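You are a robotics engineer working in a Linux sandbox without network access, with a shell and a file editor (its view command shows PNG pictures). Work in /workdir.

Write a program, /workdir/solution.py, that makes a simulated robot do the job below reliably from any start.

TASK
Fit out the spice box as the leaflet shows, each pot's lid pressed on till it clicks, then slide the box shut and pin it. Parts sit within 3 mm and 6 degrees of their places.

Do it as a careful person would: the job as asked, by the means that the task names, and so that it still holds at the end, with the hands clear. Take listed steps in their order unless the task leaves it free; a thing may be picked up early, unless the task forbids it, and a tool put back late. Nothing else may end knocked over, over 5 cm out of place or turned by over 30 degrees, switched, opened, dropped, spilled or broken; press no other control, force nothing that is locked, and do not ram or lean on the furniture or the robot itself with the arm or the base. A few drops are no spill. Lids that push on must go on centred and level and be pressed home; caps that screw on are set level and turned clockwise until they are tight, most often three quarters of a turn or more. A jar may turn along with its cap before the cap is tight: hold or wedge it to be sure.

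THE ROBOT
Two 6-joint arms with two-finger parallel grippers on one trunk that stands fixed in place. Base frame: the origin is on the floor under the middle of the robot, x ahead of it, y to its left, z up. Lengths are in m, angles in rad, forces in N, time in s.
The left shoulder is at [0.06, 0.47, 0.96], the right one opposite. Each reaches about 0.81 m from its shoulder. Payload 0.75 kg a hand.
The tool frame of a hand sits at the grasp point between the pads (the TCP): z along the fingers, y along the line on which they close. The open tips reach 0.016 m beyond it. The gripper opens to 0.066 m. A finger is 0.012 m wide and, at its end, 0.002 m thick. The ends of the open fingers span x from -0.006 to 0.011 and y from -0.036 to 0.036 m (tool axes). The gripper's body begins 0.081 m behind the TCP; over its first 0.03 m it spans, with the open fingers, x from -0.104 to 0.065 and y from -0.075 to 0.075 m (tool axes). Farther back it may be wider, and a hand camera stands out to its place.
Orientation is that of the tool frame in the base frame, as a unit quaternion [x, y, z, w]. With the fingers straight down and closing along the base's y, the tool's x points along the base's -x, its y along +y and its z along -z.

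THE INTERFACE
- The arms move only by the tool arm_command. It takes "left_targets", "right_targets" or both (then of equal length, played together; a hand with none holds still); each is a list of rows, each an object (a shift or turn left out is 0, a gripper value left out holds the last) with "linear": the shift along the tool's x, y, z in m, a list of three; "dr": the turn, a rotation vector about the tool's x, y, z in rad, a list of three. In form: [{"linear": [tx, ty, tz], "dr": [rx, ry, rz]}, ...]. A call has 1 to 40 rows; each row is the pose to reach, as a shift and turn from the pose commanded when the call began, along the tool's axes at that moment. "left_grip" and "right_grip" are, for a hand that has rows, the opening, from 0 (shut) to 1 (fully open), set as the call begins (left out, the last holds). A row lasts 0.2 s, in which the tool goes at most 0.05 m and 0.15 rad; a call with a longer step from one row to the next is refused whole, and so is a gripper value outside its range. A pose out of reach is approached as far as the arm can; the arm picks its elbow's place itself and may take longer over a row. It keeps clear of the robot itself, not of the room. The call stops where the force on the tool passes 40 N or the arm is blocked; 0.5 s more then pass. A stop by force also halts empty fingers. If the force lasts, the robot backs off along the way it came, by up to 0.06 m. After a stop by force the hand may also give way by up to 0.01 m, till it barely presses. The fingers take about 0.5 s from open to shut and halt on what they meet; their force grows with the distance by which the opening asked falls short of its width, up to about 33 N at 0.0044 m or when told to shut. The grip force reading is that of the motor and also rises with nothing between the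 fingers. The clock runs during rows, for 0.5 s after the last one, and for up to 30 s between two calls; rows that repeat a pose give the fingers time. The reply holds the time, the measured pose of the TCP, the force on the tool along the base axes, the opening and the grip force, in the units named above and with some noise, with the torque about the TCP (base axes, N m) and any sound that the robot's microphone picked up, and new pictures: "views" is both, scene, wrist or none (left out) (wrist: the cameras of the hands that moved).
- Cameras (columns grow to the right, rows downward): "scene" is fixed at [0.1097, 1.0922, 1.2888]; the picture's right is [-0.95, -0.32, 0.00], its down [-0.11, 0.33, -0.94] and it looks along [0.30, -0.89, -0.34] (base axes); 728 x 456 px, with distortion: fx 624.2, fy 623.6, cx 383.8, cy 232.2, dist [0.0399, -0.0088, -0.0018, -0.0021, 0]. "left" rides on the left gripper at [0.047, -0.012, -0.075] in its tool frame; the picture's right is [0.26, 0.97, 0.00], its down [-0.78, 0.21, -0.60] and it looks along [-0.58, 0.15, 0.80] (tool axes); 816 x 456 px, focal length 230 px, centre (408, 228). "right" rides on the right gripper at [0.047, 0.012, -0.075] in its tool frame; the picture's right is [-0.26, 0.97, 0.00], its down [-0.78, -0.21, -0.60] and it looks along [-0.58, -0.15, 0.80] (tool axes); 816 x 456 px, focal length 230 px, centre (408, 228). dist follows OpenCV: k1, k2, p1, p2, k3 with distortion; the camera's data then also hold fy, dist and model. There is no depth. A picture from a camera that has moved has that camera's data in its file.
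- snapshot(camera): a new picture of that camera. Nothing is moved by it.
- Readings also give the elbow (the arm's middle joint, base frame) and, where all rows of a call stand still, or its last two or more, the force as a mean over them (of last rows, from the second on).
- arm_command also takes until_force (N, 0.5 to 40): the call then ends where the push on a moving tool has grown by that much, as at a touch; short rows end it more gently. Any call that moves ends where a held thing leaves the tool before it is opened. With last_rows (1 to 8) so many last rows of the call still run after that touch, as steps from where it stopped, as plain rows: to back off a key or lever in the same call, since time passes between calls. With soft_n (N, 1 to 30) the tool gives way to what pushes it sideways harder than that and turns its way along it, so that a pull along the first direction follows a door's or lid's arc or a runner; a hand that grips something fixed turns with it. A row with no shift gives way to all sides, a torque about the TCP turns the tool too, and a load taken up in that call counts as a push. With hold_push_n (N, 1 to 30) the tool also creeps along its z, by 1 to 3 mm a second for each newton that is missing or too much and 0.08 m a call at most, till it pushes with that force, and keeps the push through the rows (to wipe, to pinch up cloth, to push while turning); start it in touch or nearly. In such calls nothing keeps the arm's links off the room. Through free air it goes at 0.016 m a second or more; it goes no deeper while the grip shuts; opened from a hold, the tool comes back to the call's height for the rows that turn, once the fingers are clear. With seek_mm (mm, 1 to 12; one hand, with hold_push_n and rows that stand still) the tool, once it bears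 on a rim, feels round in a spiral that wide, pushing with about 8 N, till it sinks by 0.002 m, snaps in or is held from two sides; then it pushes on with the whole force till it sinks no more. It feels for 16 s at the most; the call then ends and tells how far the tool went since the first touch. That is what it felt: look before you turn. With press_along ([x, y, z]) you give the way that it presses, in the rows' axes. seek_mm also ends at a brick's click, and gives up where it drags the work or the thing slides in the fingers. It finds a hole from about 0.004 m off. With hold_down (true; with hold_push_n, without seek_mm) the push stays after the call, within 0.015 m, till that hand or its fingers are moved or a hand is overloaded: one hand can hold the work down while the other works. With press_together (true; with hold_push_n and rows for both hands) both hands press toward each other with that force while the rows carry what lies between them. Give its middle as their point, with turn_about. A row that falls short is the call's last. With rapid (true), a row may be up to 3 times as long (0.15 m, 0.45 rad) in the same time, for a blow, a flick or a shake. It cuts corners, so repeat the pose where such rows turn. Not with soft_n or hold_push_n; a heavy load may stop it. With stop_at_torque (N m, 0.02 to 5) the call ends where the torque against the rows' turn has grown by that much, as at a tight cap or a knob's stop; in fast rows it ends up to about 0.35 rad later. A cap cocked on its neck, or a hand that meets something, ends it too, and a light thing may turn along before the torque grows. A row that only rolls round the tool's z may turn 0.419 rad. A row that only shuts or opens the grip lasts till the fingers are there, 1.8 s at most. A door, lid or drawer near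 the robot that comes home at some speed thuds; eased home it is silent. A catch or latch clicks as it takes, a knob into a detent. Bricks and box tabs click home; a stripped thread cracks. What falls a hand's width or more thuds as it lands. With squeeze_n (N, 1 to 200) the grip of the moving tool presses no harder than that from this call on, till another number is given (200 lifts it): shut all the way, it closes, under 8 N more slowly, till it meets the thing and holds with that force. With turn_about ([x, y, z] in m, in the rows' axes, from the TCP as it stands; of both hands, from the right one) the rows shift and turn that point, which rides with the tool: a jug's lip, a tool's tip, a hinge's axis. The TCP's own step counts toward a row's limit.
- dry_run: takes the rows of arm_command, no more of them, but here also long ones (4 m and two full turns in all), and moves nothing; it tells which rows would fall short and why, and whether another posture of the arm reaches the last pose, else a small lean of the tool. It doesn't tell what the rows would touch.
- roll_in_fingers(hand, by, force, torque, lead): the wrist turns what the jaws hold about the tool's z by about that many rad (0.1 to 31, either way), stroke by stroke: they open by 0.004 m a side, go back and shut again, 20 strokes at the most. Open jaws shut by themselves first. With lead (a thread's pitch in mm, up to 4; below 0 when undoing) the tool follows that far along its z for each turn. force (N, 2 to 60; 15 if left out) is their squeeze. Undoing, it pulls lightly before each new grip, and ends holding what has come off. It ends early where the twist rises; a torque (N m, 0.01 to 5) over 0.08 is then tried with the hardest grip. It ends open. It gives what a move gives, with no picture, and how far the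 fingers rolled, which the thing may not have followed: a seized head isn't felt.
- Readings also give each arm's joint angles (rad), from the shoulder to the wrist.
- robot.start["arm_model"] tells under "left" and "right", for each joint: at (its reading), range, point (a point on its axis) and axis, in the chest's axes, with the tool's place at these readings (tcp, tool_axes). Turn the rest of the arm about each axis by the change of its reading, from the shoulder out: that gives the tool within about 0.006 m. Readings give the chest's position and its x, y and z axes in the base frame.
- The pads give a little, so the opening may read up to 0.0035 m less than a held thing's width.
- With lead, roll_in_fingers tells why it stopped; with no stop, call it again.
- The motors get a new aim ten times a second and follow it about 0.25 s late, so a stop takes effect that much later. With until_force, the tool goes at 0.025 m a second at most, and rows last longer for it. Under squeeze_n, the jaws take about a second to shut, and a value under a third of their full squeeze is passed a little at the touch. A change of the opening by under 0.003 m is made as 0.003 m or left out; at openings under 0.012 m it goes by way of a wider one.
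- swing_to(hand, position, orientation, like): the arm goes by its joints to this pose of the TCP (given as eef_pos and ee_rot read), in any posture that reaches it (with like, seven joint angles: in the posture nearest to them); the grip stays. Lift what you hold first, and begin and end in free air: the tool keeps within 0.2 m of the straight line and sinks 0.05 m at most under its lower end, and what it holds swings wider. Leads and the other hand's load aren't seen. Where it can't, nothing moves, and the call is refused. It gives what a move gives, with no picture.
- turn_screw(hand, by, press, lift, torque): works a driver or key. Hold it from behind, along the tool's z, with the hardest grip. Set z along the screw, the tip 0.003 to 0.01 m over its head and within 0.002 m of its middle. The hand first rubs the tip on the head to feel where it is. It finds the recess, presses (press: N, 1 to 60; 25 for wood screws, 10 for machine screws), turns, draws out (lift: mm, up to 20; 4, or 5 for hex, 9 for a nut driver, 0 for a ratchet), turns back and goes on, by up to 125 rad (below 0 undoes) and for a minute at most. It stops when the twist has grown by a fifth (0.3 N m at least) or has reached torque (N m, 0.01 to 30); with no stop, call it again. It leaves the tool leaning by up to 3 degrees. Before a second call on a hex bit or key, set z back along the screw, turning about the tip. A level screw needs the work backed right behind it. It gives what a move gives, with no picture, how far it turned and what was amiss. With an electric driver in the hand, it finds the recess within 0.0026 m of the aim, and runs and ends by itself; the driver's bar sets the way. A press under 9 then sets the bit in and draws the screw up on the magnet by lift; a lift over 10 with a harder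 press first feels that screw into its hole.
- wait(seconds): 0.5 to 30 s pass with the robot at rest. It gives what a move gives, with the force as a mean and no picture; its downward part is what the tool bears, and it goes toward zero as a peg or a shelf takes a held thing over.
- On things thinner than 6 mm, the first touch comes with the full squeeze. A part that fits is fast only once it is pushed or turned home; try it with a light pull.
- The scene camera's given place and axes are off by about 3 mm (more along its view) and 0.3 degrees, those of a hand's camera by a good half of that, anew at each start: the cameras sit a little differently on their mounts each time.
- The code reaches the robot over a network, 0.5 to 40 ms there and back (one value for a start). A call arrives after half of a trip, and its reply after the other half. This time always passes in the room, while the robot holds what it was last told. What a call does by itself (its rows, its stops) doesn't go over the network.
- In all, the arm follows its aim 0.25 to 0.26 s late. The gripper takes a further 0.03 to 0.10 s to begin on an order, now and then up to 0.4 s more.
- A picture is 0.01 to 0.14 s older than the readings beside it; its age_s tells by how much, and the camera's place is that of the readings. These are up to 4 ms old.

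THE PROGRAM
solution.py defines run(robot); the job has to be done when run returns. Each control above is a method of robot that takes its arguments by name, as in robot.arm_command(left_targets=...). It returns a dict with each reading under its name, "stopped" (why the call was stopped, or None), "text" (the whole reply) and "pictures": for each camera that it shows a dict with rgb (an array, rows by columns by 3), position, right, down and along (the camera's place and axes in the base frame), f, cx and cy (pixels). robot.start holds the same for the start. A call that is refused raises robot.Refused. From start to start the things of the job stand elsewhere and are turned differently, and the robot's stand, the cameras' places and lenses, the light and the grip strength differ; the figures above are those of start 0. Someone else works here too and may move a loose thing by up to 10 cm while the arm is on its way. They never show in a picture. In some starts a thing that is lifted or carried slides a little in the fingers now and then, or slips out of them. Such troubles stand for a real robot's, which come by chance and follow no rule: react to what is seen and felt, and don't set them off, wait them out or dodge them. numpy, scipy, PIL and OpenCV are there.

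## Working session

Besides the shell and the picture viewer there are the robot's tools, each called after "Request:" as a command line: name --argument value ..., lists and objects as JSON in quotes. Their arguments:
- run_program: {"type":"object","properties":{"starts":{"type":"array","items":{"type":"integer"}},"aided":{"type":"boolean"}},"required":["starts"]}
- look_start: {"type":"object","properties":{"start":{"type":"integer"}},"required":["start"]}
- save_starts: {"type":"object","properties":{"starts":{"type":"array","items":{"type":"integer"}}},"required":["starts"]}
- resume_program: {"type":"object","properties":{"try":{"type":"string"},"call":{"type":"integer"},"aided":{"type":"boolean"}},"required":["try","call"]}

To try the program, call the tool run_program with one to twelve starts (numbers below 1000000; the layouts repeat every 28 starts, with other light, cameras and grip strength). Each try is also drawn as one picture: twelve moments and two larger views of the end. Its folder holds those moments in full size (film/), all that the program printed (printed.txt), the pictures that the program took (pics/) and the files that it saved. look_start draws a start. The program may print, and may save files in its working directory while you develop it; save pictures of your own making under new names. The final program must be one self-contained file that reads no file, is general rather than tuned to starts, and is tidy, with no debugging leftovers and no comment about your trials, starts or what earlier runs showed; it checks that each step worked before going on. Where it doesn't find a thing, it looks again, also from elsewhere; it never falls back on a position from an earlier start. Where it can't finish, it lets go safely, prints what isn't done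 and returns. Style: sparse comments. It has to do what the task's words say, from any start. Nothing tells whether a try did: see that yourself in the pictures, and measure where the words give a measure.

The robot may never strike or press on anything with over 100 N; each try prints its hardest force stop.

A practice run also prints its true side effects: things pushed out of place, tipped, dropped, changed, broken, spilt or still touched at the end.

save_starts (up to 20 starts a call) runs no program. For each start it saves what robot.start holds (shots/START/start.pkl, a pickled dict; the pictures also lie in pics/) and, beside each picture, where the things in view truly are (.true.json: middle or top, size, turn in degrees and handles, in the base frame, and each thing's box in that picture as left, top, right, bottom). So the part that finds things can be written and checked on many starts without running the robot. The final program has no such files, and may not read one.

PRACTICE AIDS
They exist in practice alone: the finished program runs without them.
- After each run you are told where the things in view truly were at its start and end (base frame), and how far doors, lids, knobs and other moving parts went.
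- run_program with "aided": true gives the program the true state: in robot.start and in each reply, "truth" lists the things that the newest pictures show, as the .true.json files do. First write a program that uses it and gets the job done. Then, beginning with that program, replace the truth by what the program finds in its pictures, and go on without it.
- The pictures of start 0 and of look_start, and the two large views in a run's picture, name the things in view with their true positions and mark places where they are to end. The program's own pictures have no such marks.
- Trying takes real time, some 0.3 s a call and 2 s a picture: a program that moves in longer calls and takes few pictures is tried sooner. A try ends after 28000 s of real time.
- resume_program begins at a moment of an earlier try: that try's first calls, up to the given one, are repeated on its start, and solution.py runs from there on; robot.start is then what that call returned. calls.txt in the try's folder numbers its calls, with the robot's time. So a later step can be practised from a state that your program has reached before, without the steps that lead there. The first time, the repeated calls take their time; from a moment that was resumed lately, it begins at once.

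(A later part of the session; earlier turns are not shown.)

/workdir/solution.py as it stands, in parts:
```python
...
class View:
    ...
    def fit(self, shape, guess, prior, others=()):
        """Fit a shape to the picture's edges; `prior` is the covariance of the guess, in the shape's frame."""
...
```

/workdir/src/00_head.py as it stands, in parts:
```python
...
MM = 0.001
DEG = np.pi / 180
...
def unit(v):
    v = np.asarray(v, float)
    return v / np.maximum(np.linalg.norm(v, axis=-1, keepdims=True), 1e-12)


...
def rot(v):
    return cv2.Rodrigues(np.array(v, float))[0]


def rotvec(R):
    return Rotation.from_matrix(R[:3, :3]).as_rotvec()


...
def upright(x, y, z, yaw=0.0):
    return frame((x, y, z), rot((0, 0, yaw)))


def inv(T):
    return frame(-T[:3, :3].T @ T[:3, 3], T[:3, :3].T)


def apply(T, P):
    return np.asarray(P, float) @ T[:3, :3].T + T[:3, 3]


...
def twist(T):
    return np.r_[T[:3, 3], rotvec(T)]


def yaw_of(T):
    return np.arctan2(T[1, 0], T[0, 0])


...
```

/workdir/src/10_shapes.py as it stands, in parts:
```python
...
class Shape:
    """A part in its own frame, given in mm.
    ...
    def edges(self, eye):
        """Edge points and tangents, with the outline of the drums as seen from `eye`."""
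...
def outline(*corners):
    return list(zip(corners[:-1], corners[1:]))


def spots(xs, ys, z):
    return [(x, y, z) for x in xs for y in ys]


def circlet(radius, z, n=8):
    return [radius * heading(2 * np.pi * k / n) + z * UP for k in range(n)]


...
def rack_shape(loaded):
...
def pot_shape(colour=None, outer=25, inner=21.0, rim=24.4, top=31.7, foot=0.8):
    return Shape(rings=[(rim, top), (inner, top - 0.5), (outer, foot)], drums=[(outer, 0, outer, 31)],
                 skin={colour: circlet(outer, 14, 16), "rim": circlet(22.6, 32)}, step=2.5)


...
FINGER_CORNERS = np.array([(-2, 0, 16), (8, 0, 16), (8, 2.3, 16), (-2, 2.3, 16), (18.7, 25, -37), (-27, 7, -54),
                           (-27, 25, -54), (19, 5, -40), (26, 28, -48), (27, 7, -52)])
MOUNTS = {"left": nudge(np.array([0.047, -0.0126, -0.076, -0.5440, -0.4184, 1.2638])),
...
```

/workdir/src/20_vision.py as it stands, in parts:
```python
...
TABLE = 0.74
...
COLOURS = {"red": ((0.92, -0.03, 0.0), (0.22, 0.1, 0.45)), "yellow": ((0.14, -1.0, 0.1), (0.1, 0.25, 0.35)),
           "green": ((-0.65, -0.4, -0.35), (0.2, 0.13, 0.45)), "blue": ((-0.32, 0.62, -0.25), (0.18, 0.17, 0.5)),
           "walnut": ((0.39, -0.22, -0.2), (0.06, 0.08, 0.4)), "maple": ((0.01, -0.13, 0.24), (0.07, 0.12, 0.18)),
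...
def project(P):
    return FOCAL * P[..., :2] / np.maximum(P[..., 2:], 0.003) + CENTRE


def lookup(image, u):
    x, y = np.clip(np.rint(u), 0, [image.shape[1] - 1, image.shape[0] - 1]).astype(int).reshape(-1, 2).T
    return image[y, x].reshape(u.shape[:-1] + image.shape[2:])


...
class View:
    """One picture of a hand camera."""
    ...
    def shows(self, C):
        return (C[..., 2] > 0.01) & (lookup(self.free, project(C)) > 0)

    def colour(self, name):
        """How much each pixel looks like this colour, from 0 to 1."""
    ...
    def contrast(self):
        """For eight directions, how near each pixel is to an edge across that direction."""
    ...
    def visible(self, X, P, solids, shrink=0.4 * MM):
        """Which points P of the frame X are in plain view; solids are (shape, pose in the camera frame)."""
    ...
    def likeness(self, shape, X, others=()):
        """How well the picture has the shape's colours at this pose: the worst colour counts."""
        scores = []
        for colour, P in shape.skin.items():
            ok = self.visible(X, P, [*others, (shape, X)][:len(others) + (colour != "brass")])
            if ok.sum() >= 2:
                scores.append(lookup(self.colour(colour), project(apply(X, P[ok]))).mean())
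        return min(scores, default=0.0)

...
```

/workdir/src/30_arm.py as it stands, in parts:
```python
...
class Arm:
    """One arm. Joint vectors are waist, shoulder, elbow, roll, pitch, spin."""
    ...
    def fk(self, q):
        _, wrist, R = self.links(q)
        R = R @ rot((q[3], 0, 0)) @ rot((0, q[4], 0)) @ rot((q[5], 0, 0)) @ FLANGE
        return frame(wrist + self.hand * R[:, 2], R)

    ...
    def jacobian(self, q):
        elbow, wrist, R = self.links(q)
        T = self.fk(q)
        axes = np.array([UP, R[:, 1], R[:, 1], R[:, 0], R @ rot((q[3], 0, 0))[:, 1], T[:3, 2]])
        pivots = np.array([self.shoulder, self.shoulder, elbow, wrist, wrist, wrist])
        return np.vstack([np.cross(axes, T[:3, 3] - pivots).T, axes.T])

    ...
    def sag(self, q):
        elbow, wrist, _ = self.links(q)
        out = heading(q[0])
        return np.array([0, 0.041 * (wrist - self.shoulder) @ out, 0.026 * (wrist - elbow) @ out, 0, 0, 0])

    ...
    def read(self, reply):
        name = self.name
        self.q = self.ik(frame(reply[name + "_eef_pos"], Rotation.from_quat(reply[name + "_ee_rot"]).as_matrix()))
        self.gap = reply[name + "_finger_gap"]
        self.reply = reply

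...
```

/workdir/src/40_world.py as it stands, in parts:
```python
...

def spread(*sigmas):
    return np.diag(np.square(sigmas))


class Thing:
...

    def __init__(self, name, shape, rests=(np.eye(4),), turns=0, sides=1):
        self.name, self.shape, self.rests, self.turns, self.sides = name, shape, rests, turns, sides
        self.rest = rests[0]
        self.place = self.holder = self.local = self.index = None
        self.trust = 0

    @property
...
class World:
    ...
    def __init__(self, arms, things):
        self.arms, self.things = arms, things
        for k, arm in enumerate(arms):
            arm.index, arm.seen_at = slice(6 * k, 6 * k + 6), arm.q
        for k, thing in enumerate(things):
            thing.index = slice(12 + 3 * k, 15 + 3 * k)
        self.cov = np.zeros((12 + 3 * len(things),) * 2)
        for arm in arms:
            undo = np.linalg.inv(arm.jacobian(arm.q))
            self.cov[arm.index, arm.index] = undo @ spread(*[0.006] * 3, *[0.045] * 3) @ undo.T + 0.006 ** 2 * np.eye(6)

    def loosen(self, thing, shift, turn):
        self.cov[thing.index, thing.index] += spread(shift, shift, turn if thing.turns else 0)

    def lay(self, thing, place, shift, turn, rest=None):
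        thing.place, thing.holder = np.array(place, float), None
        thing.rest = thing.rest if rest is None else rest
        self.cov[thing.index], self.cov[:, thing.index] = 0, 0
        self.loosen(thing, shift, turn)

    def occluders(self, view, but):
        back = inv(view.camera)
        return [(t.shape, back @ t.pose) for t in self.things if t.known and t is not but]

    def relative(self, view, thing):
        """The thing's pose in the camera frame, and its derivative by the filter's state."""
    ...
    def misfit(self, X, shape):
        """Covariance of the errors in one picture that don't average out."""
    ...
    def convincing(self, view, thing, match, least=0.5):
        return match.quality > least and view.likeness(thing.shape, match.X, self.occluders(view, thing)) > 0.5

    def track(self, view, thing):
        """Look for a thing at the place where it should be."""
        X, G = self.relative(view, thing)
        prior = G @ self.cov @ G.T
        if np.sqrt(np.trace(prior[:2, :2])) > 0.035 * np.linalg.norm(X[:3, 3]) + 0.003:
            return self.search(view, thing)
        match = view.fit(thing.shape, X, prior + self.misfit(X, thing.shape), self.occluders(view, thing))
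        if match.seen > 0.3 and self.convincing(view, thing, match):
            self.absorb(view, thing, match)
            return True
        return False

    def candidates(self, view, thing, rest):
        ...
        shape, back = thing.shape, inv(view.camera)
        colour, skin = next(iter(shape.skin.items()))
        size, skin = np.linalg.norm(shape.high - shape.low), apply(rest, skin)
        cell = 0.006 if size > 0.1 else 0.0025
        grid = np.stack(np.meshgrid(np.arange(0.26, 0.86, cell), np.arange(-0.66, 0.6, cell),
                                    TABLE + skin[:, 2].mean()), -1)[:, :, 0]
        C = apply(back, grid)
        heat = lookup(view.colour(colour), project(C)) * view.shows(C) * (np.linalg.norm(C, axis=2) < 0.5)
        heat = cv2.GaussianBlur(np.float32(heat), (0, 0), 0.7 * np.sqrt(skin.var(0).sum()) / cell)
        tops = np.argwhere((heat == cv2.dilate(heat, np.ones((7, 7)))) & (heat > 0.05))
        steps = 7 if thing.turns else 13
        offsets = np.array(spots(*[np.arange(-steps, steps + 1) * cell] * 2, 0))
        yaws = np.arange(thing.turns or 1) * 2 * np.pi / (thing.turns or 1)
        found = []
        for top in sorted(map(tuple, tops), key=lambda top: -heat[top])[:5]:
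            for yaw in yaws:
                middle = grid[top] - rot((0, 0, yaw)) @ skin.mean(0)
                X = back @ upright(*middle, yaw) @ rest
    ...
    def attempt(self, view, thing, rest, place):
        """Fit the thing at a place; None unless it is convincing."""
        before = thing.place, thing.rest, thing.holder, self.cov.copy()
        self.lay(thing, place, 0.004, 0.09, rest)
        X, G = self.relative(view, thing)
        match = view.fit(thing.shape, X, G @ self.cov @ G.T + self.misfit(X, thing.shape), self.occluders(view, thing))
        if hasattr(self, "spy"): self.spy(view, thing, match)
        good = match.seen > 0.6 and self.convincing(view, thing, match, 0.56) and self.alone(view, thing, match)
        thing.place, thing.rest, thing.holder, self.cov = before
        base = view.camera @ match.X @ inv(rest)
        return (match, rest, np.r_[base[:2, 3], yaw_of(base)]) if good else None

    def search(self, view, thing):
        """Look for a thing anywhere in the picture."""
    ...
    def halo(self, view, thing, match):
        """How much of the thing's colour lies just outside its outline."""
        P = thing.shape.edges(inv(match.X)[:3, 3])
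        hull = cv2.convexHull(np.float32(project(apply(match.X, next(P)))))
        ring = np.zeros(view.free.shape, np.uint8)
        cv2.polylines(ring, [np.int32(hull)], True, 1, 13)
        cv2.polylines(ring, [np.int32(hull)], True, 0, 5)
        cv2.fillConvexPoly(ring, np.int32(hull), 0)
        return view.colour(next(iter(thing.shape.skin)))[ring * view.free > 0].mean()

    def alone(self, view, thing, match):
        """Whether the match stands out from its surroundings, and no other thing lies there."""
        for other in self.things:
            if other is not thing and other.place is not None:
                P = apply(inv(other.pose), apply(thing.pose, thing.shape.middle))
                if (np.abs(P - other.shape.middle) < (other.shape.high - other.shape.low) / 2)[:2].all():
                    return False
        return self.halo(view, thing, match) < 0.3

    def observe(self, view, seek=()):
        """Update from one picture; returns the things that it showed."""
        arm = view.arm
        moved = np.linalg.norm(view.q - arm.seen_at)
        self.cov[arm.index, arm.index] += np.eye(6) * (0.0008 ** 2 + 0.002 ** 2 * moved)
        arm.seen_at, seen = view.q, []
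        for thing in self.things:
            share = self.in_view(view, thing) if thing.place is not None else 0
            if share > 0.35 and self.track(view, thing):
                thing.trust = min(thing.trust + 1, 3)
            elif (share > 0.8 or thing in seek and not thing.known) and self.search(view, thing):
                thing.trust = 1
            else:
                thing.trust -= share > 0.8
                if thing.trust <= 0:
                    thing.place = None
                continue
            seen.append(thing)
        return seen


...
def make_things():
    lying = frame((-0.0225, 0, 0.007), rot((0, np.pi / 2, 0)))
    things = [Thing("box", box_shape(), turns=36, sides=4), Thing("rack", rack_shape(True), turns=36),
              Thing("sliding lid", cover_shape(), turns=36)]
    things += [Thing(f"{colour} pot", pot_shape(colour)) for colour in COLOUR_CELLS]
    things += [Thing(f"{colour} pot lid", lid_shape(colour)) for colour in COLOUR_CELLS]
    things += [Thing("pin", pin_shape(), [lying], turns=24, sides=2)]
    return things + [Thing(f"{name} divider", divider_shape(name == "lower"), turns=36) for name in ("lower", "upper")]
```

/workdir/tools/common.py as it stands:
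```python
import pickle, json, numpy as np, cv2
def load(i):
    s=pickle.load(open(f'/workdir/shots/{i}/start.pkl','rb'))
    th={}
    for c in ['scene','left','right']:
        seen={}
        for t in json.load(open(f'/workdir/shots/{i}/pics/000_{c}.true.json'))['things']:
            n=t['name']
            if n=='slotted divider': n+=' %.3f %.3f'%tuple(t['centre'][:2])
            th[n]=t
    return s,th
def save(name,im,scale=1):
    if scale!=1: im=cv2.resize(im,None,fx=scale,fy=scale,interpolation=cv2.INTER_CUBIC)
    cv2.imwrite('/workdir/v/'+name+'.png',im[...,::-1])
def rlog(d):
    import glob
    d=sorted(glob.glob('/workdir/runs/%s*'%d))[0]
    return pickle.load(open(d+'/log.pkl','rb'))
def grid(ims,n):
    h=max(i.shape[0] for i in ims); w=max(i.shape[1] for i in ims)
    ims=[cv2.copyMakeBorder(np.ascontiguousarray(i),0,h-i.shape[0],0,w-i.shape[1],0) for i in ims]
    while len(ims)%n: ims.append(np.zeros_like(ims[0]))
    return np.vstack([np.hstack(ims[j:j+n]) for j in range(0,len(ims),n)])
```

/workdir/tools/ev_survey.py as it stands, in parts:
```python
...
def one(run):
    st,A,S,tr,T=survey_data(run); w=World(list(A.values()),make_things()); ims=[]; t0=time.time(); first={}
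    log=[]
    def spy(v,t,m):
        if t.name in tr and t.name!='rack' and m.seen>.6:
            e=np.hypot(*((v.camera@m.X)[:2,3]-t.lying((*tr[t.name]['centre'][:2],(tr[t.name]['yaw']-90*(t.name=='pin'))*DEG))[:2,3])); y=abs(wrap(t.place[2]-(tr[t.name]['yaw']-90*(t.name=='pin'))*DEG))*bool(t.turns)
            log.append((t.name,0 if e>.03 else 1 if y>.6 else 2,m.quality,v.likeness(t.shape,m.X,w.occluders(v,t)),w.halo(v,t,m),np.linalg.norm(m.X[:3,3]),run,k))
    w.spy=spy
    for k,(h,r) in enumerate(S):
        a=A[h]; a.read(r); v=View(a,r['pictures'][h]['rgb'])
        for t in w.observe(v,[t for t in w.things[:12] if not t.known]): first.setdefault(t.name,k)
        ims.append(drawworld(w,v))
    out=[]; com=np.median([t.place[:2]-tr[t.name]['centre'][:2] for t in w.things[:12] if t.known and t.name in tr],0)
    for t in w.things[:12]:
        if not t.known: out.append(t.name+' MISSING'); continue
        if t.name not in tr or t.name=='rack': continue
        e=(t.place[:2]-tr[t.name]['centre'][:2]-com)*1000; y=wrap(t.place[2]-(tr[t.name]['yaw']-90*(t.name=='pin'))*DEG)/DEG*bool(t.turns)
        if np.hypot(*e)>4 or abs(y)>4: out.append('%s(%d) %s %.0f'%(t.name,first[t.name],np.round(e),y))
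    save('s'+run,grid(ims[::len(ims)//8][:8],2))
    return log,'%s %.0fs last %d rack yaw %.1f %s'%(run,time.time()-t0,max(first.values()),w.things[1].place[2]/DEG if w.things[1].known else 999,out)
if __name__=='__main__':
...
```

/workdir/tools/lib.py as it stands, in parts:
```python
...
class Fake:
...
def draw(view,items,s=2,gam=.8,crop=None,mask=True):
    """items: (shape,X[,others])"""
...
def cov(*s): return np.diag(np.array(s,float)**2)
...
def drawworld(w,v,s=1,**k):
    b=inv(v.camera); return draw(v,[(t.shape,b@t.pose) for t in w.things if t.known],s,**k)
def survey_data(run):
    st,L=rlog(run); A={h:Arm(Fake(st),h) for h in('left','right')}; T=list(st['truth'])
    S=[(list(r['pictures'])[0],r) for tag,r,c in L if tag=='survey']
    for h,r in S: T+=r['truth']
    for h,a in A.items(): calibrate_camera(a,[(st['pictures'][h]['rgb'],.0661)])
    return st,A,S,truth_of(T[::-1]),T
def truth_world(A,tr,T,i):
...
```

View /workdir/v/a.png

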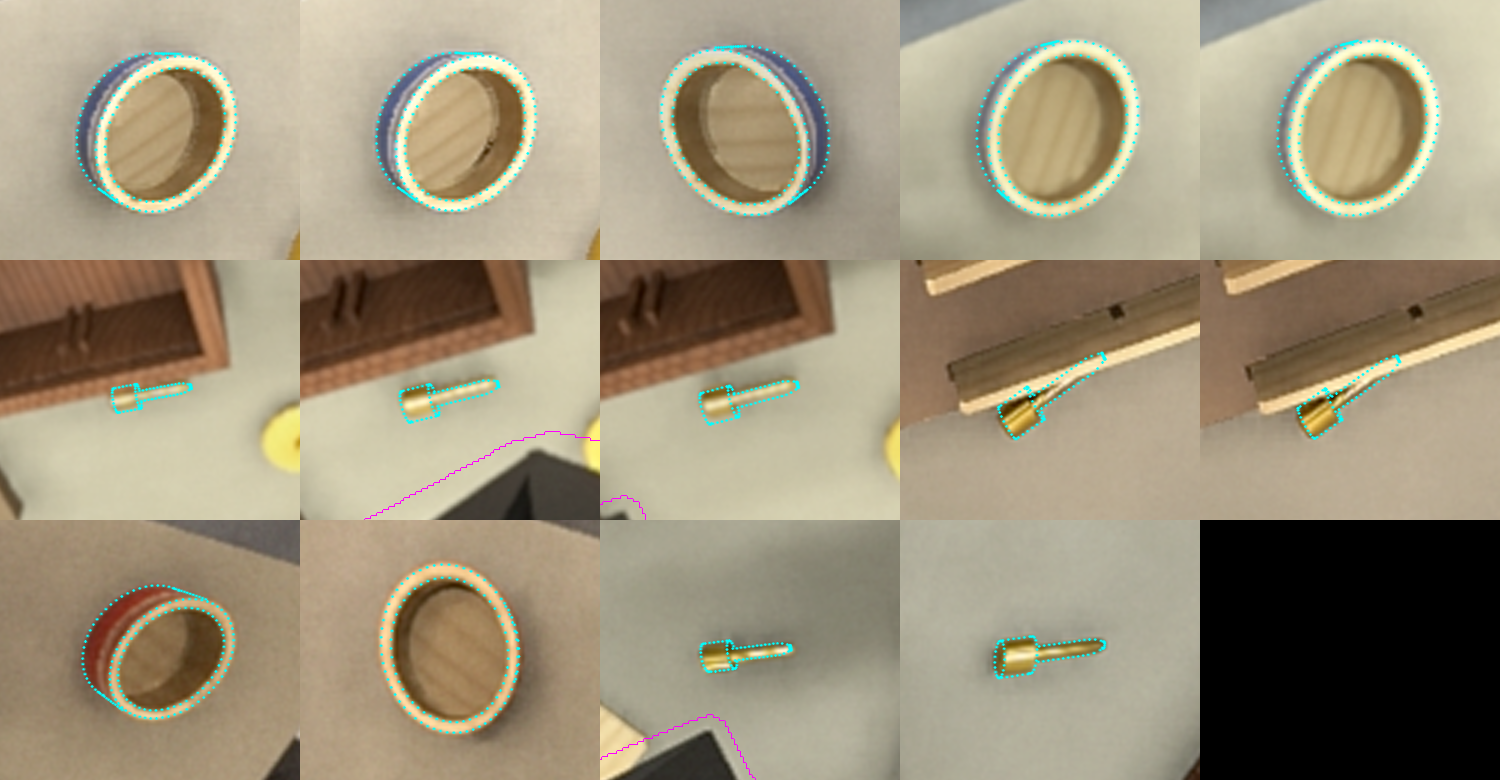

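```bash
cd /workdir && python3 - <<'E'
s=open('src/40_world.py').read()
s=s.replace('''        heat = cv2.GaussianBlur(np.float32(heat)''','''        heat[heat > 0.1] *= view.visible(back, grid[heat > 0.1], self.occluders(view, thing), -4 * MM)
        heat = cv2.GaussianBlur(np.float32(heat * (heat > 0.1))''')
s=s.replace("(heat > 0.05)","(heat > 0.025)")
s=s.replace("if match.seen > 0.3 and self.convincing(view, thing, match):","if match.seen > 0.3 and (match.quality > 0.7 or self.convincing(view, thing, match)):")
a=s.index('        P = thing.shape.edges(inv(match.X)'); b=s.index('    def alone')
s=s[:a]+'''        def hull(shape, X):
            return cv2.convexHull(np.int32(np.clip(project(apply(X, shape.points)), -2000, 2000)))

        ring = np.zeros(view.free.shape, np.uint8)
        cv2.polylines(ring, [hull(thing.shape, match.X)], True, 1, 13)
        for shape, X in [(thing.shape, match.X), *self.occluders(view, thing)]:
            if apply(X, shape.points)[:, 2].min() > 0.01:
                cv2.polylines(ring, [hull(shape, X)], True, 0, 5)
                cv2.fillConvexPoly(ring, hull(shape, X), 0)
        ring &= view.free
        return (view.colour(next(iter(thing.shape.skin))) * ring).sum() / (ring.sum() + 1)

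'''+s[b:]
s=s.replace("self.convincing(view, thing, match, 0.56)","self.convincing(view, thing, match, thing.least)")
s=s.replace("turns=0, sides=1):","turns=0, sides=1, least=0.55):").replace("        self.trust = 0\n","        self.trust, self.least = 0, least\n")
s=s.replace("turns=36, sides=4)","turns=36, sides=4, least=0.76)").replace("rack_shape(True), turns=36)","rack_shape(True), turns=36, least=0.7)")
s=s.replace('''    def observe(self''','''    def line_score(self, views, P, along):
        """How clearly the pictures show edges through each set of points P (sets, points, 3)."""
        total = count = 0
        for view in views:
            back = inv(view.camera)
            C = apply(back, P)
            ok = view.shows(C) & (np.linalg.norm(C, axis=-1) < 0.5)
            d = project(C + 0.001 * along @ back[:3, :3].T) - project(C)
            bins = np.rint(np.arctan2(d[..., 0], -d[..., 1]) * 8 / np.pi).astype(int) % 8
            total = total + (np.take_along_axis(lookup(view.contrast(), project(C)), bins[..., None], -1)[..., 0] * ok).sum(1)
            count = count + ok.sum(1)
        return total / (count + 0.3 * P.shape[1])

    def find_furniture(self, views):
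        """The table's near edge, and the foot of the leaflet's stand."""
        nearest = min(apply(t.pose, t.shape.points)[:, 0].min() for t in self.things if t.known)
        xs = np.arange(0.2, nearest, 0.002)
        P = np.array([spots((x,), np.arange(-0.5, 0.42, 0.015), TABLE) for x in xs])
        score = self.line_score(views, P, np.array([0.0, 1, 0]))
        self.near_edge = xs[score.argmax()] if score.max() > 0.35 else nearest
        slope = np.array([STAND_SLOPE, 0, 1])
        sheet = np.array(spots((0,), np.linspace(-0.19, 0.19, 12), 0) + [h * slope + (0, y, 0) for h in np.arange(0.01, 0.09, 0.015) for y in (-STAND_HALF, STAND_HALF)])
        along = np.array([(0, 1, 0)] * 12 + [unit(slope)] * 12)
        shifts = np.array(spots(np.arange(0.56, 0.8, 0.004), np.arange(-0.3, 0.1, 0.005), TABLE))
        white = np.array(spots((0.003,), np.linspace(-0.19, 0.19, 6), 0.004))
        best = 0
        for yaw in np.arange(-12, 13, 1.5) * DEG:
            R = rot((0, 0, yaw))
            score = self.line_score(views, sheet @ R.T + shifts[:, None], along @ R.T)
            if score.max() > best:
                best, self.stand = score.max(), upright(*shifts[score.argmax()], yaw)
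        return best

    def observe(self''')
s=s.replace("def spread(","STAND_HALF, STAND_SLOPE, STAND_SIZE = 0.21, 0.51, (0.2, 0.27)\n\n\ndef spread(")
open('src/40_world.py','w').write(s)
s=open('src/10_shapes.py').read()
s=s.replace("circlet(outer, 14, 16)","circlet(outer, 10, 16)")
open('src/10_shapes.py','w').write(s)
s=open('src/20_vision.py').read()
s=s.replace('"blue": ((-0.32, 0.62, -0.25), (0.18, 0.17, 0.5))','"blue": ((-0.28, 0.56, -0.25), (0.18, 0.16, 0.5))')
s=s.replace('''        return min(scores, default=0.0)''','''        return min(scores, default=0.0)''').replace('''            if ok.sum() >= 2:
                scores.append(''','''            if ok.sum() < 2 and not scores:
                return 0.0
            if ok.sum() >= 2:
                scores.append(''').replace("min(scores, default=0.0)","min(scores)")
open('src/20_vision.py','w').write(s)
s=open('tools/ev_survey.py').read()
s=s.replace("ims.append(drawworld(w,v))","V.append(v)").replace("    log=[]\n","    log=[]; V=[]\n")
s=s.replace("    out=[]; com","""    for t in w.things[:12]:
        if not t.known and any(w.search(v,t) for v in V): first[t.name]=99
    t1=time.time(); sc=w.find_furniture(V[::2] if len(V)>8 else V); t1=time.time()-t1; lf=[t for n,t in tr.items() if 'leaflet' in n][0]
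    fur='edge %.3f stand %.2f %s %.1f %.0fs'%(w.near_edge,sc,np.round((w.stand[:2,3]-lf['centre'][:2])*1000),yaw_of(w.stand)/DEG-lf['yaw']-90,t1)
    ex=Shape([((w.near_edge/MM,-600,740),(w.near_edge/MM,500,740))],step=8); sd=Shape(outline((135,210,265),(0,210,0),(0,-210,0),(135,-210,265)),step=8)
    ims=[draw(v,[(t.shape,inv(v.camera)@t.pose) for t in w.things if t.known]+[(ex,inv(v.camera)),(sd,inv(v.camera)@w.stand)],1) for v in V]
    out=[fur]; com""")
open('tools/ev_survey.py','w').write(s)
E
export OMP_NUM_THREADS=1 OPENBLAS_NUM_THREADS=1; time python3 tools/ev_survey.py
```

```text
007_start14 10s last 5 rack yaw 0.3 ['edge 0.304 stand 0.66 [-89.   5.] 0.0 2s']
007_start19 7s last 5 rack yaw -0.5 ['edge 0.300 stand 0.69 [-92.  -2.] -1.0 2s', 'pin(2) [-3. -3.] -0']
007_start20 7s last 5 rack yaw -0.6 ['edge 0.298 stand 0.70 [-91. -10.] 0.0 2s', 'pin(1) [-4. -1.] -1']
007_start3 7s last 7 rack yaw -0.1 ['edge 0.296 stand 0.70 [-94.  -2.] 0.5 2s', 'green pot MISSING']
008_start29 13s last 10 rack yaw -0.4 ['edge 0.348 stand 0.71 [-91.  -5.] 0.5 3s']
008_start30 11s last 12 rack yaw -0.2 ['edge 0.350 stand 0.65 [-90.   5.] -1.5 3s']
008_start33 14s last 4 rack yaw -0.1 ['edge 0.300 stand 0.64 [-92. -10.] -0.5 3s', 'blue pot MISSING']
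008_start34 20s last 99 rack yaw -0.5 ['edge 0.358 stand 0.71 [-82.  -8.] -1.0 3s', 'pin(99) [-3. -7.] -1']
008_start35 14s last 3 rack yaw -0.7 ['edge 0.324 stand 0.58 [-86.  -7.] -1.0 3s', 'sliding lid(1) [-5. -1.] -1', 'yellow pot(0) [3. 3.] -0', 'blue pot MISSING']
008_start38 12s last 14 rack yaw 0.0 ['edge 0.304 stand 0.65 [-89.   6.] 0.0 3s', 'pin(2) [ 69. 410.] -20']
008_start39 11s last 12 rack yaw -0.2 ['edge 0.344 stand 0.68 [-96.  -5.] -1.5 3s', 'sliding lid(1) [-1. -4.] -0']
008_start40 12s last 13 rack yaw -0.3 ['edge 0.350 stand 0.68 [-91.  -5.] -1.0 3s', 'pin(6) [-3. -4.] 2']
real	1m13.272s
user	2m17.481s
sys	0m1.586s
```

View /workdir/v/s008_start35.png

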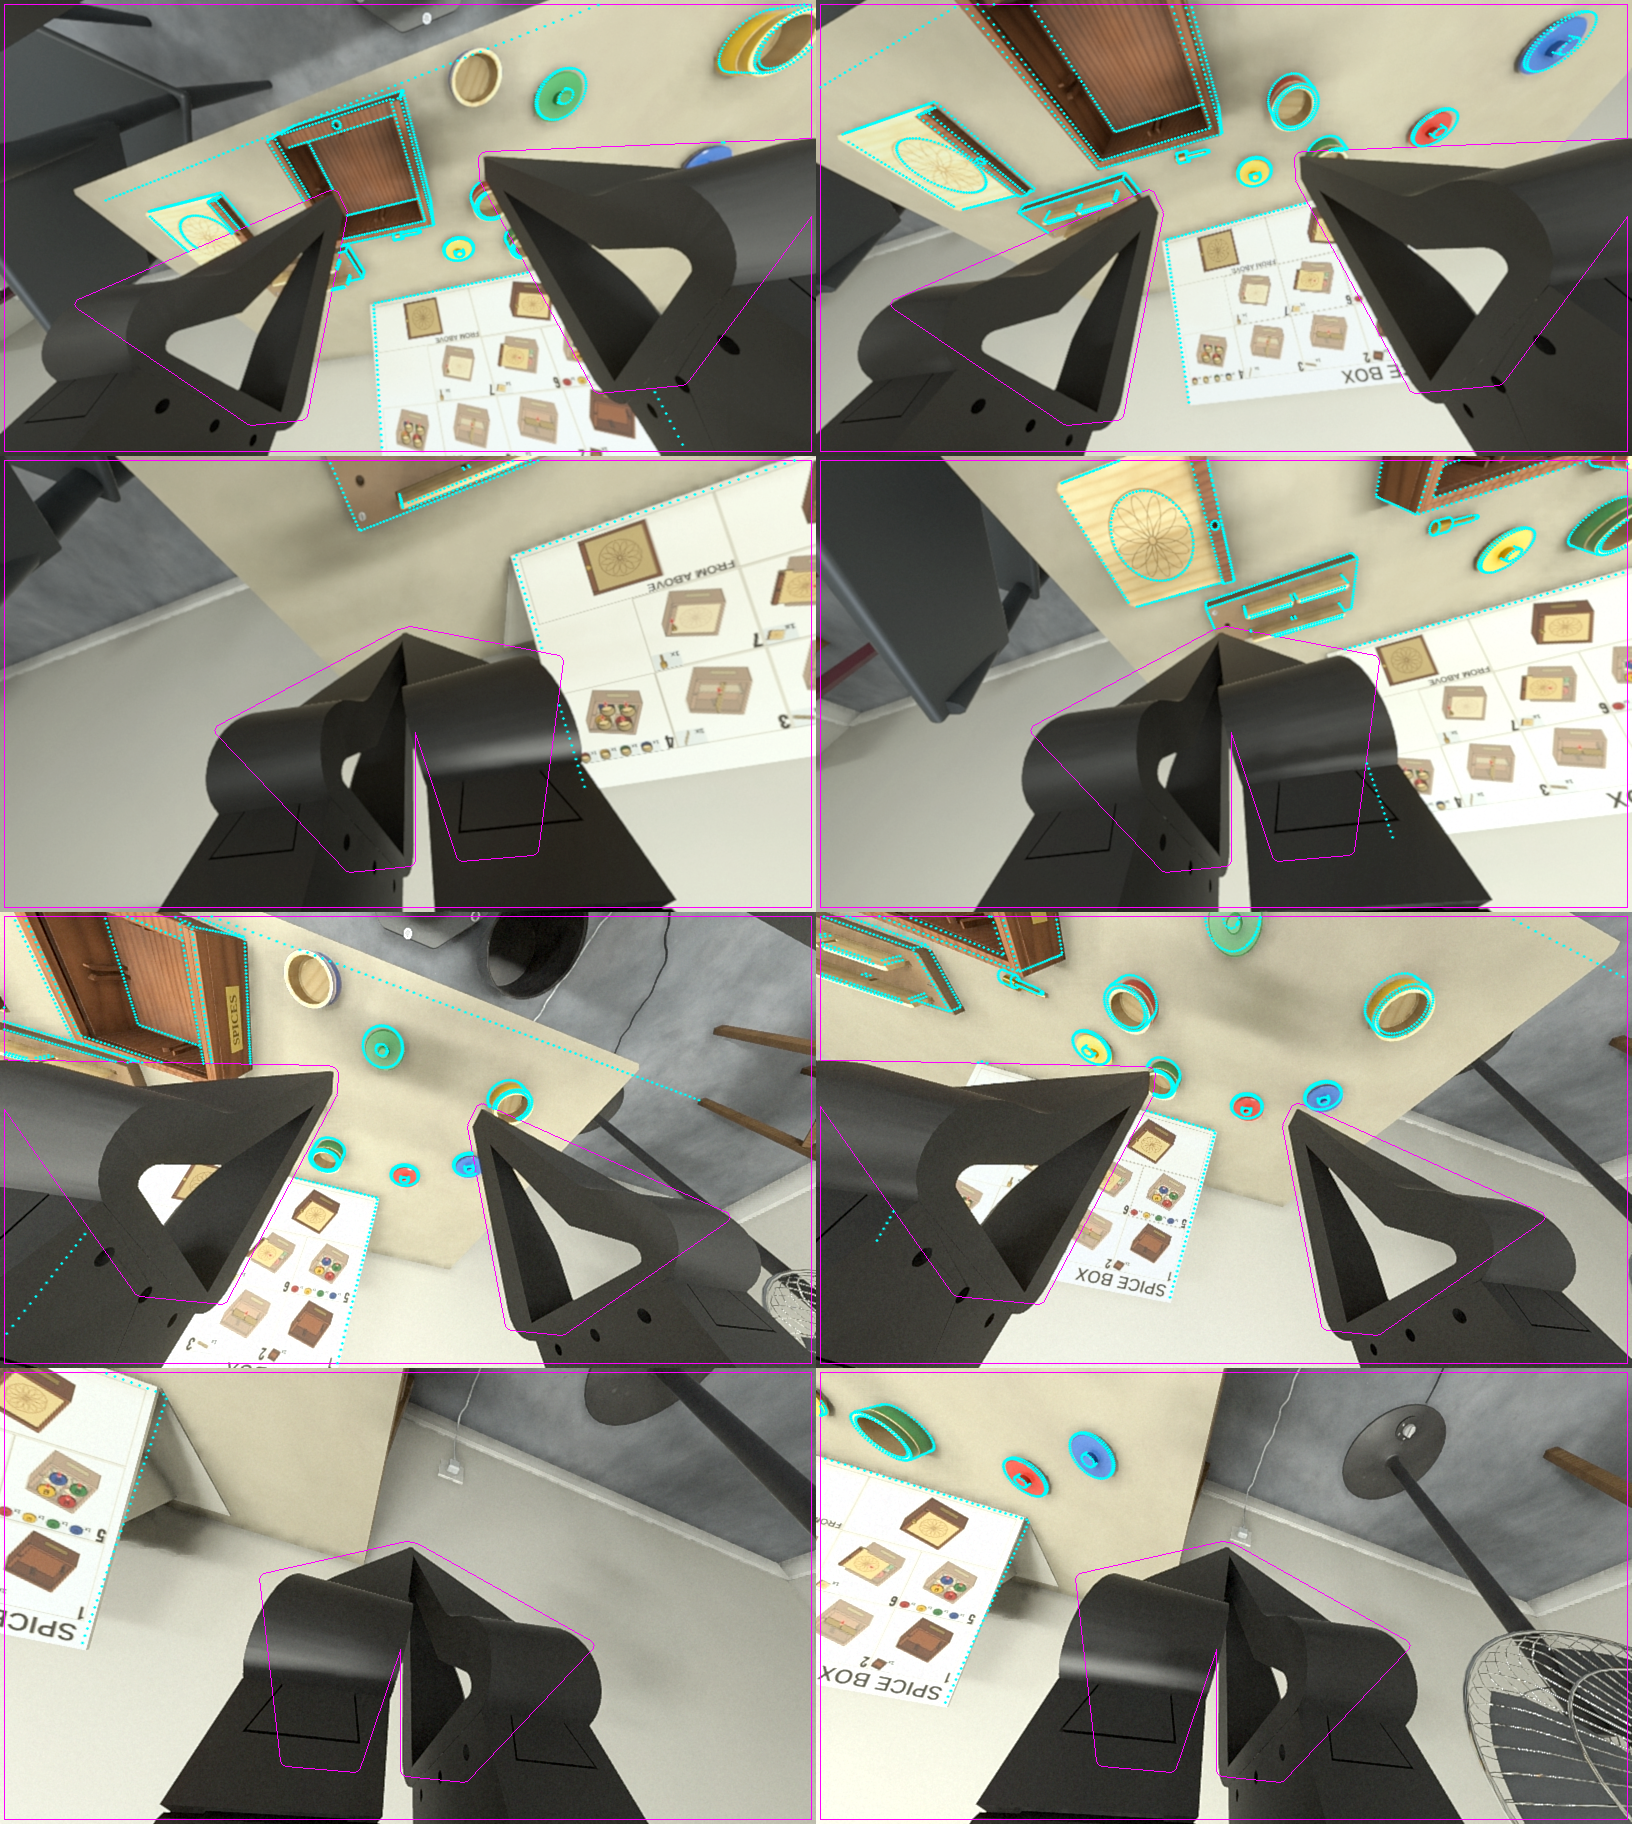

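```bash
cd /workdir && python3 - <<'E'
s=open('src/10_shapes.py').read()
s=s.replace("(-27, 25, -54), (19, 5, -40), (26, 28, -48), (27, 7, -52)])","(19, 5, -40), (25, 27, -47), (27, 7, -52), (29, 29, -57), (20, 30, -68), (-25, 30, -68), (-25, 7, -68)])")
open('src/10_shapes.py','w').write(s)
E
cat > t.py <<'E'
exec(open('tools/lib.py').read())
for run in ('008_start35','008_start34'):
    st,A,S,tr,T=survey_data(run); w,th=truth_world(A,tr,T,0)
    for t in w.things: t.trust=99
    V=[]
    for h,r in S: A[h].read(r); V.append(View(A[h],r['pictures'][h]['rgb']))
    for k,v in enumerate(V+V):
        c0=v.camera; seen=w.observe(v); d=twist(inv(c0)@v.camera)
        for t in w.things: t.trust=99
        E=v.arm.fk(v.q+v.arm.offset); R=v.arm.fk(v.q)
        if k>=24 and k%2==0 or 12<=k<16: print(k,v.arm.name[0],len(seen),np.round(v.arm.offset*1000),'step',np.round(d*1000,1),'tcp err',np.round((E-R)[:3,3]*1000),np.round(rotvec(E@inv(R))*1000))
save('a',grid([drawworld(w,v) for v in V[-4:]],2))
E
python3 t.py
```

```text
12 l 6 [-12. -24.  32. -27. -61. -59.] step [ -6.   -5.3  -6.8   6.2 -16.6 -75.7] tcp err [ -6. -10.   2.] [-58. -10.  51.]
13 l 6 [ -7. -26.  32. -34. -59. -51.] step [ 1.   2.   0.1  6.  -2.1 -0.6] tcp err [-5. -9.  3.] [-62.  -4.  50.]
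14 l 7 [ -1. -23.  27. -37. -52. -46.] step [0.7 1.8 1.5 3.5 4.8 0.9] tcp err [-4. -8.  3.] [-72.   0.  39.]
15 l 8 [ -1. -23.  27. -36. -51. -47.] step [ 0.1 -0.1 -0.1 -0.1  0.9  0.9] tcp err [-4. -8.  4.] [-71.   1.  40.]
24 r 7 [ -7.   5. -10.  10.  13.  36.] step [ 0.2  0.  -0.9 -0.5  2.8 -0.2] tcp err [ 1. -1.  0.] [ -1.  13. -44.]
26 r 9 [-7.  4. -9. 11. 13. 35.] step [ 0.   0.1 -0.2  0.4  1.9  0.5] tcp err [ 1. -2. -0.] [  9.  13. -44.]
28 r 3 [-7.  4. -9. 12. 12. 34.] step [ 0.  -0.4  0.2  0.2  0.1 -1.2] tcp err [ 1. -2. -1.] [ 17.  13. -43.]
30 r 0 [-7.  4. -9. 11. 12. 34.] step [0. 0. 0. 0. 0. 0.] tcp err [ 0. -2.  0.] [ 23.   8. -43.]
32 r 4 [-8.  6. -9. 12. 13. 35.] step [-0.1 -0.3  0.1  2.9 -1.7  0.6] tcp err [ 0. -1.  0.] [ 18.  11. -46.]
34 r 3 [-9.  6. -9. 11. 15. 36.] step [-0.4 -0.4  0.2  0.1 -2.2 -0.2] tcp err [-0. -0.  1.] [  6.  15. -48.]
36 l 7 [  1. -24.  27. -40. -52. -40.] step [-1.9 -3.9 -0.2  1.6 -5.4  2.1] tcp err [-4. -8.  4.] [-64.   1.  47.]
38 l 7 [  2. -23.  27. -41. -52. -41.] step [ 0.3  0.4  0.6  0.5  2.3 -0.6] tcp err [-3. -7.  4.] [-73.   2.  38.]
40 l 3 [  4. -22.  29. -39. -49. -40.] step [ 1.4 -0.4  1.5  1.6  4.7  3.2] tcp err [-1. -6.  3.] [-72.  -6.  33.]
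42 l 0 [  4. -21.  29. -39. -49. -41.] step [0. 0. 0. 0. 0. 0.] tcp err [ 1. -4.  4.] [-59. -36.  50.]
44 l 2 [  6. -23.  26. -38. -50. -41.] step [ 0.2  1.5  0.  -5.3 -0.3 -2.2] tcp err [ 1. -4.  2.] [-54. -40.  57.]
46 l 2 [  8. -26.  26. -38. -48. -38.] step [ 0.5  0.3 -0.6  0.2 -0.5  0.1] tcp err [ 0. -5.  0.] [-50. -33.  59.]
12 l 4 [ 30. -58.  37. -92.  17. 171.] step [  19.6    9.8  -17.7   78.3 -115.8   75.7] tcp err [-12.   7.  17.] [ -66.   64. -130.]
13 l 1 [  39.  -71.   60. -102.   -1.  183.] step [  4.    0.8   1.    2.8 -10.5  -7.5] tcp err [-11.  10.  16.] [ -80.   63. -129.]
14 l 6 [  57. -118.  145. -125.  -73.  192.] step [ 11.   -2.3   0.8  -1.3 -22.4 -32.8] tcp err [-12.  21.  11.] [ -76.   54. -121.]
15 l 8 [  60. -126.  163. -130.  -89.  196.] step [ 2.1 -1.2  0.5 -0.1 -6.5 -4.4] tcp err [-13.  22.   9.] [ -81.   52. -123.]
24 r 3 [  3. -12.  16.  15. -32.  52.] step [ 0.9 -1.6 -0.1  2.6  2.   2.1] tcp err [-2.  5.  1.] [ 31.  -6. -52.]
26 r 6 [  3. -15.  13.  17. -29.  55.] step [-0.3 -0.9  1.2  1.6 -3.3 -3.9] tcp err [-2.  5.  4.] [ 49.  -5. -47.]
28 r 4 [  1. -13.  14.  16. -28.  54.] step [-1.1 -0.7  1.1  1.9 -2.9 -3.2] tcp err [-1.  5.  3.] [ 50.  -9. -43.]
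30 r 2 [ -2. -12.  16.  13. -28.  53.] step [-1.8  0.   0.7 -0.4 -3.  -2.4] tcp err [1. 1. 2.] [ 36. -22. -53.]
32 r 4 [ -1. -12.  13.  11. -28.  51.] step [ 0.3  0.6 -0.2 -1.7  1.8 -1.5] tcp err [1. 2. 1.] [ 28. -23. -53.]
34 r 2 [ -2. -12.  12.  13. -26.  49.] step [ 0.1  0.  -0.3  0.7  1.6  0.9] tcp err [ 1.  2. -0.] [ 20. -20. -56.]
36 l 4 [  38.  -99.  113. -106.  -63.  100.] step [  1.9   5.5   3.1  -7.3  13.6 -10.2] tcp err [-12.  10.  13.] [-107.   45.  -43.]
38 l 6 [  26.  -74.   76. -107.  -53.   40.] step [ -7.6  -2.7  -0.2  -0.6  15.1 -22. ] tcp err [-12.   2.  12.] [-100.   46.   -6.]
40 l 4 [  21.  -66.   71. -107.  -56.   29.] step [-1.  -1.8  0.5  0.2  1.  -0.7] tcp err [-10.  -2.  12.] [-105.   25.   -8.]
42 l 1 [  21.  -64.   71. -106.  -57.   28.] step [ 0.1 -0.4  0.1  0.9  0.4  0.5] tcp err [-10.  -5.  10.] [-96. -41.  24.]
44 l 2 [  21.  -65.   71. -106.  -58.   28.] step [-0.1  0.2 -0.1 -1.2 -0.6 -0.4] tcp err [-12.  -8.   3.] [-99. -38.  30.]
46 l 2 [  21.  -64.   68. -104.  -56.   26.] step [-0.2  0.3 -0.1  1.   1.6  1.6] tcp err [-13. -10.  -1.] [-109.  -21.   32.]
```

```bash
cd /workdir && python3 - <<'E'
s=open('src/40_world.py').read()
s=s.replace('''        self.lay(thing, place, 0.004, 0.09, rest)
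        X, G = self.relative(view, thing)
        match = view.fit(thing.shape, X, G @ self.cov @ G.T + self.misfit(X, thing.shape), self.occluders(view, thing))
''','''        self.lay(thing, place, 0.03, 0.09, rest)
        X, G = self.relative(view, thing)
        prior, ray = G @ self.cov @ G.T, X[:3, :3].T @ unit(apply(X, thing.shape.middle))
        bearing = (np.eye(3) - np.outer(ray, ray)) @ np.c_[np.eye(3), np.cross(thing.shape.middle, np.eye(3))]
        prior -= prior @ bearing.T @ np.linalg.solve(bearing @ prior @ bearing.T + 0.004 ** 2 * np.eye(3), bearing @ prior)
        match = view.fit(thing.shape, X, prior + self.misfit(X, thing.shape), self.occluders(view, thing))
''')
s=s.replace('''        for arm in arms:
            undo = np.linalg.inv(arm.jacobian(arm.q))
            self.cov[arm.index, arm.index] = undo @ spread(*[0.006] * 3, *[0.045] * 3) @ undo.T + 0.006 ** 2 * np.eye(6)
''','''        for arm in arms:
            self.doubt(arm, 0.006, 0.055)

    def doubt(self, arm, shift, turn):
        undo = np.linalg.inv(arm.jacobian(arm.q))
        self.cov[arm.index, arm.index] += undo @ spread(*[shift] * 3, *[turn] * 3) @ undo.T + shift ** 2 * np.eye(6)
''')
a=s.index('        nearest = min('); b=s.index('        slope = np.array([STAND')
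s=s[:a]+'''        nearest = min(apply(t.pose, t.shape.points)[:, 0].min() for t in self.things if t.known)
        xs, ys = np.arange(0.2, nearest - 0.004, 0.002), np.arange(-0.45, 0.3, 0.012)
        P = np.array([[(x + slant * y, y, TABLE) for y in ys] for x in xs for slant in np.linspace(-0.02, 0.02, 7)])
        score = self.line_score(views, P, np.array([0.0, 1, 0]))
        self.near_edge = xs[score.argmax() // 7] if score.max() > 0.35 else nearest
'''+s[b:]
s=s.replace("        white = np.array(spots((0.003,), np.linspace(-0.19, 0.19, 6), 0.004))\n","")
open('src/40_world.py','w').write(s)
s=open('tools/ev_survey.py').read()
s=s.replace("""    for t in w.things[:12]:
        if not t.known and any(w.search(v,t) for v in V): first[t.name]=99
""","""    o1=[a.offset for a in A.values()]
    for a in A.values(): w.doubt(a,.002,.012)
    for t in w.things: w.loosen(t,.003,.02)
    for v in V:
        for t in w.observe(v,w.things[:12]): first.setdefault(t.name,99)
    print(run,[np.round((a.offset-o)*1000) for a,o in zip(A.values(),o1)],np.round(A['left'].offset*1000))
""")
s=s.replace("com=np.median([t.place[:2]-tr[t.name]['centre'][:2] for t in w.things[:12] if t.known and t.name in tr],0)","kn=[t for t in w.things[:11] if t.known and t.name in tr and t.name!='rack']; M=cv2.estimateAffinePartial2D(np.array([t.place[:2] for t in kn])*1000,np.array([tr[t.name]['centre'][:2] for t in kn])*1000,ransacReprojThreshold=8)[0]; out.append('sc %.3f rot %.1f'%(M[0,0],M[1,0]*57))")
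s=s.replace("e=(t.place[:2]-tr[t.name]['centre'][:2]-com)*1000;","e=M@np.r_[t.place[:2]*1000,1]-np.array(tr[t.name]['centre'][:2])*1000;").replace("np.hypot(*e)>4","np.hypot(*e)>2.5")
open('tools/ev_survey.py','w').write(s)
E
export OMP_NUM_THREADS=1 OPENBLAS_NUM_THREADS=1; time python3 tools/ev_survey.py
```

```text
007_start14 [array([ 3., -2.,  2., -1., -1., -0.]), array([ 1., -1.,  2., -0., -3.,  0.])] [ 12.  -0.  -7.  -8.   6. -60.]
007_start3 [array([-0., -1.,  1.,  0., -1.,  0.]), array([-1., -2.,  2., -0., -1., -0.])] [  7.   0.  -8. -29.  32.   0.]
008_start30 [array([-0.,  0., -0., -0.,  1., -0.]), array([ 0., -0.,  0., -0., -0., -0.])] [  7.  -9.   5. -15.  -1. -71.]
008_start34 [array([ 0.,  2., -2., -0.,  1.,  0.]), array([-1.,  1., -1., -0.,  0., -1.])] [ 28. -10.   3. -78. -44.   4.]
008_start38 [array([ 0.,  2., -4.,  0.,  3.,  1.]), array([ 0.,  0., -0., -0.,  0.,  0.])] [ -0.   2. -10.  13. -11.  19.]
008_start39 [array([-1.,  0., -0.,  0., -1.,  0.]), array([-1., -4.,  5.,  0., -3., -0.])] [-17.   4.  -7.  44.  17. -39.]
007_start14 10s last 5 rack yaw 0.4 ['edge 0.304 stand 0.67 [-89.   5.] 0.0 2s', 'sc 0.996 rot -0.4']
007_start19 7s last 5 rack yaw -0.5 ['edge 0.300 stand 0.67 [-92.  -2.] -1.0 2s', 'sc 0.997 rot 0.3']
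007_start20 7s last 5 rack yaw -0.6 ['edge 0.302 stand 0.71 [-91. -10.] 0.0 2s', 'sc 0.998 rot 0.4']
007_start3 7s last 7 rack yaw -0.0 ['edge 0.296 stand 0.70 [-94.  -2.] 0.5 2s', 'sc 0.999 rot 0.0', 'green pot MISSING']
008_start29 15s last 10 rack yaw -0.3 ['edge 0.348 stand 0.71 [-91.  -5.] 0.5 3s', 'sc 0.998 rot 0.4']
008_start30 13s last 12 rack yaw -0.2 ['edge 0.350 stand 0.65 [-90.   5.] -1.5 3s', 'sc 0.997 rot 0.1']
008_start33 15s last 2 rack yaw -0.2 ['edge 0.302 stand 0.64 [-92. -10.] -0.5 3s', 'sc 0.996 rot 0.1', 'blue pot MISSING']
008_start34 16s last 14 rack yaw -0.4 ['edge 0.360 stand 0.72 [-82.  -8.] -1.0 4s', 'sc 0.997 rot 0.4']
008_start35 15s last 2 rack yaw -0.7 ['edge 0.304 stand 0.62 [-90. -12.] -1.0 3s', 'sc 0.998 rot 0.6', 'blue pot MISSING']
008_start38 13s last 14 rack yaw -0.0 ['edge 0.304 stand 0.65 [-89.   6.] 0.0 3s', 'sc 0.996 rot -0.1', 'pin(2) [ 69. 411.] -20']
008_start39 13s last 12 rack yaw -0.3 ['edge 0.344 stand 0.67 [-96.  -5.] -1.5 3s', 'sc 0.994 rot 0.2']
008_start40 25s last 13 rack yaw -0.3 ['edge 0.350 stand 0.67 [-91.  -5.] -1.0 3s', 'sc 0.995 rot 0.2', 'pin MISSING']
real	1m25.477s
user	2m34.169s
sys	0m1.723s
```

```bash
cd /workdir && cat > t.py <<'E'
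exec(open('tools/lib.py').read())
R=[]
for d in sorted(glob.glob('runs/007*')):
    st,_=pickle.load(open(d+'/log.pkl','rb')); A={h:Arm(Fake(st),h) for h in('left','right')}; last={}
    for h,q0,aims,q1 in pickle.load(open(d+'/D.pkl','rb')):
        a=A[h]
        if h in last: R.append((len(aims),q0-last[h]+0-a.sag(q0),aims[-1]-last[h],q1-q0,q1-aims[-1]-a.sag(q1),d[-2:]+h,np.sign(aims[-1]-aims[-2]) if len(aims)>1 else 0*q0))
        last[h]=aims[-1]
n=np.array([r[0] for r in R]); e0,dc,dq,e1=[np.array([r[k] for r in R])*1000 for k in (1,2,3,4)]; who=np.array([r[5] for r in R])
import matplotlib; matplotlib.use('Agg'); import matplotlib.pyplot as plt
f,ax=plt.subplots(3,6,figsize=(18,9))
for j in range(6):
    m=n==2; ax[0,j].scatter((dc-e0)[m,j],dq[m,j],s=5); ax[0,j].grid(); ax[0,j].set_title('trim: lead vs dq')
    m=(n>2)&(n<8); ax[1,j].scatter(dq[m,j],e1[m,j],s=8); ax[1,j].grid(); ax[1,j].set_xlim(-80,80)
    m=n>=8; ax[2,j].scatter(dq[m,j],e1[m,j],s=8,c=[hash(w)%10 for w in who[m]],cmap='tab10'); ax[2,j].grid()
plt.tight_layout(); plt.savefig('v/a.png',dpi=90)
E
python3 t.py
```

```text
Traceback (most recent call last):
  File "/workdir/t.py", line 10, in <module>
    import matplotlib; matplotlib.use('Agg'); import matplotlib.pyplot as plt
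    ^^^^^^^^^^^^^^^^^
ModuleNotFoundError: No module named 'matplotlib'
```

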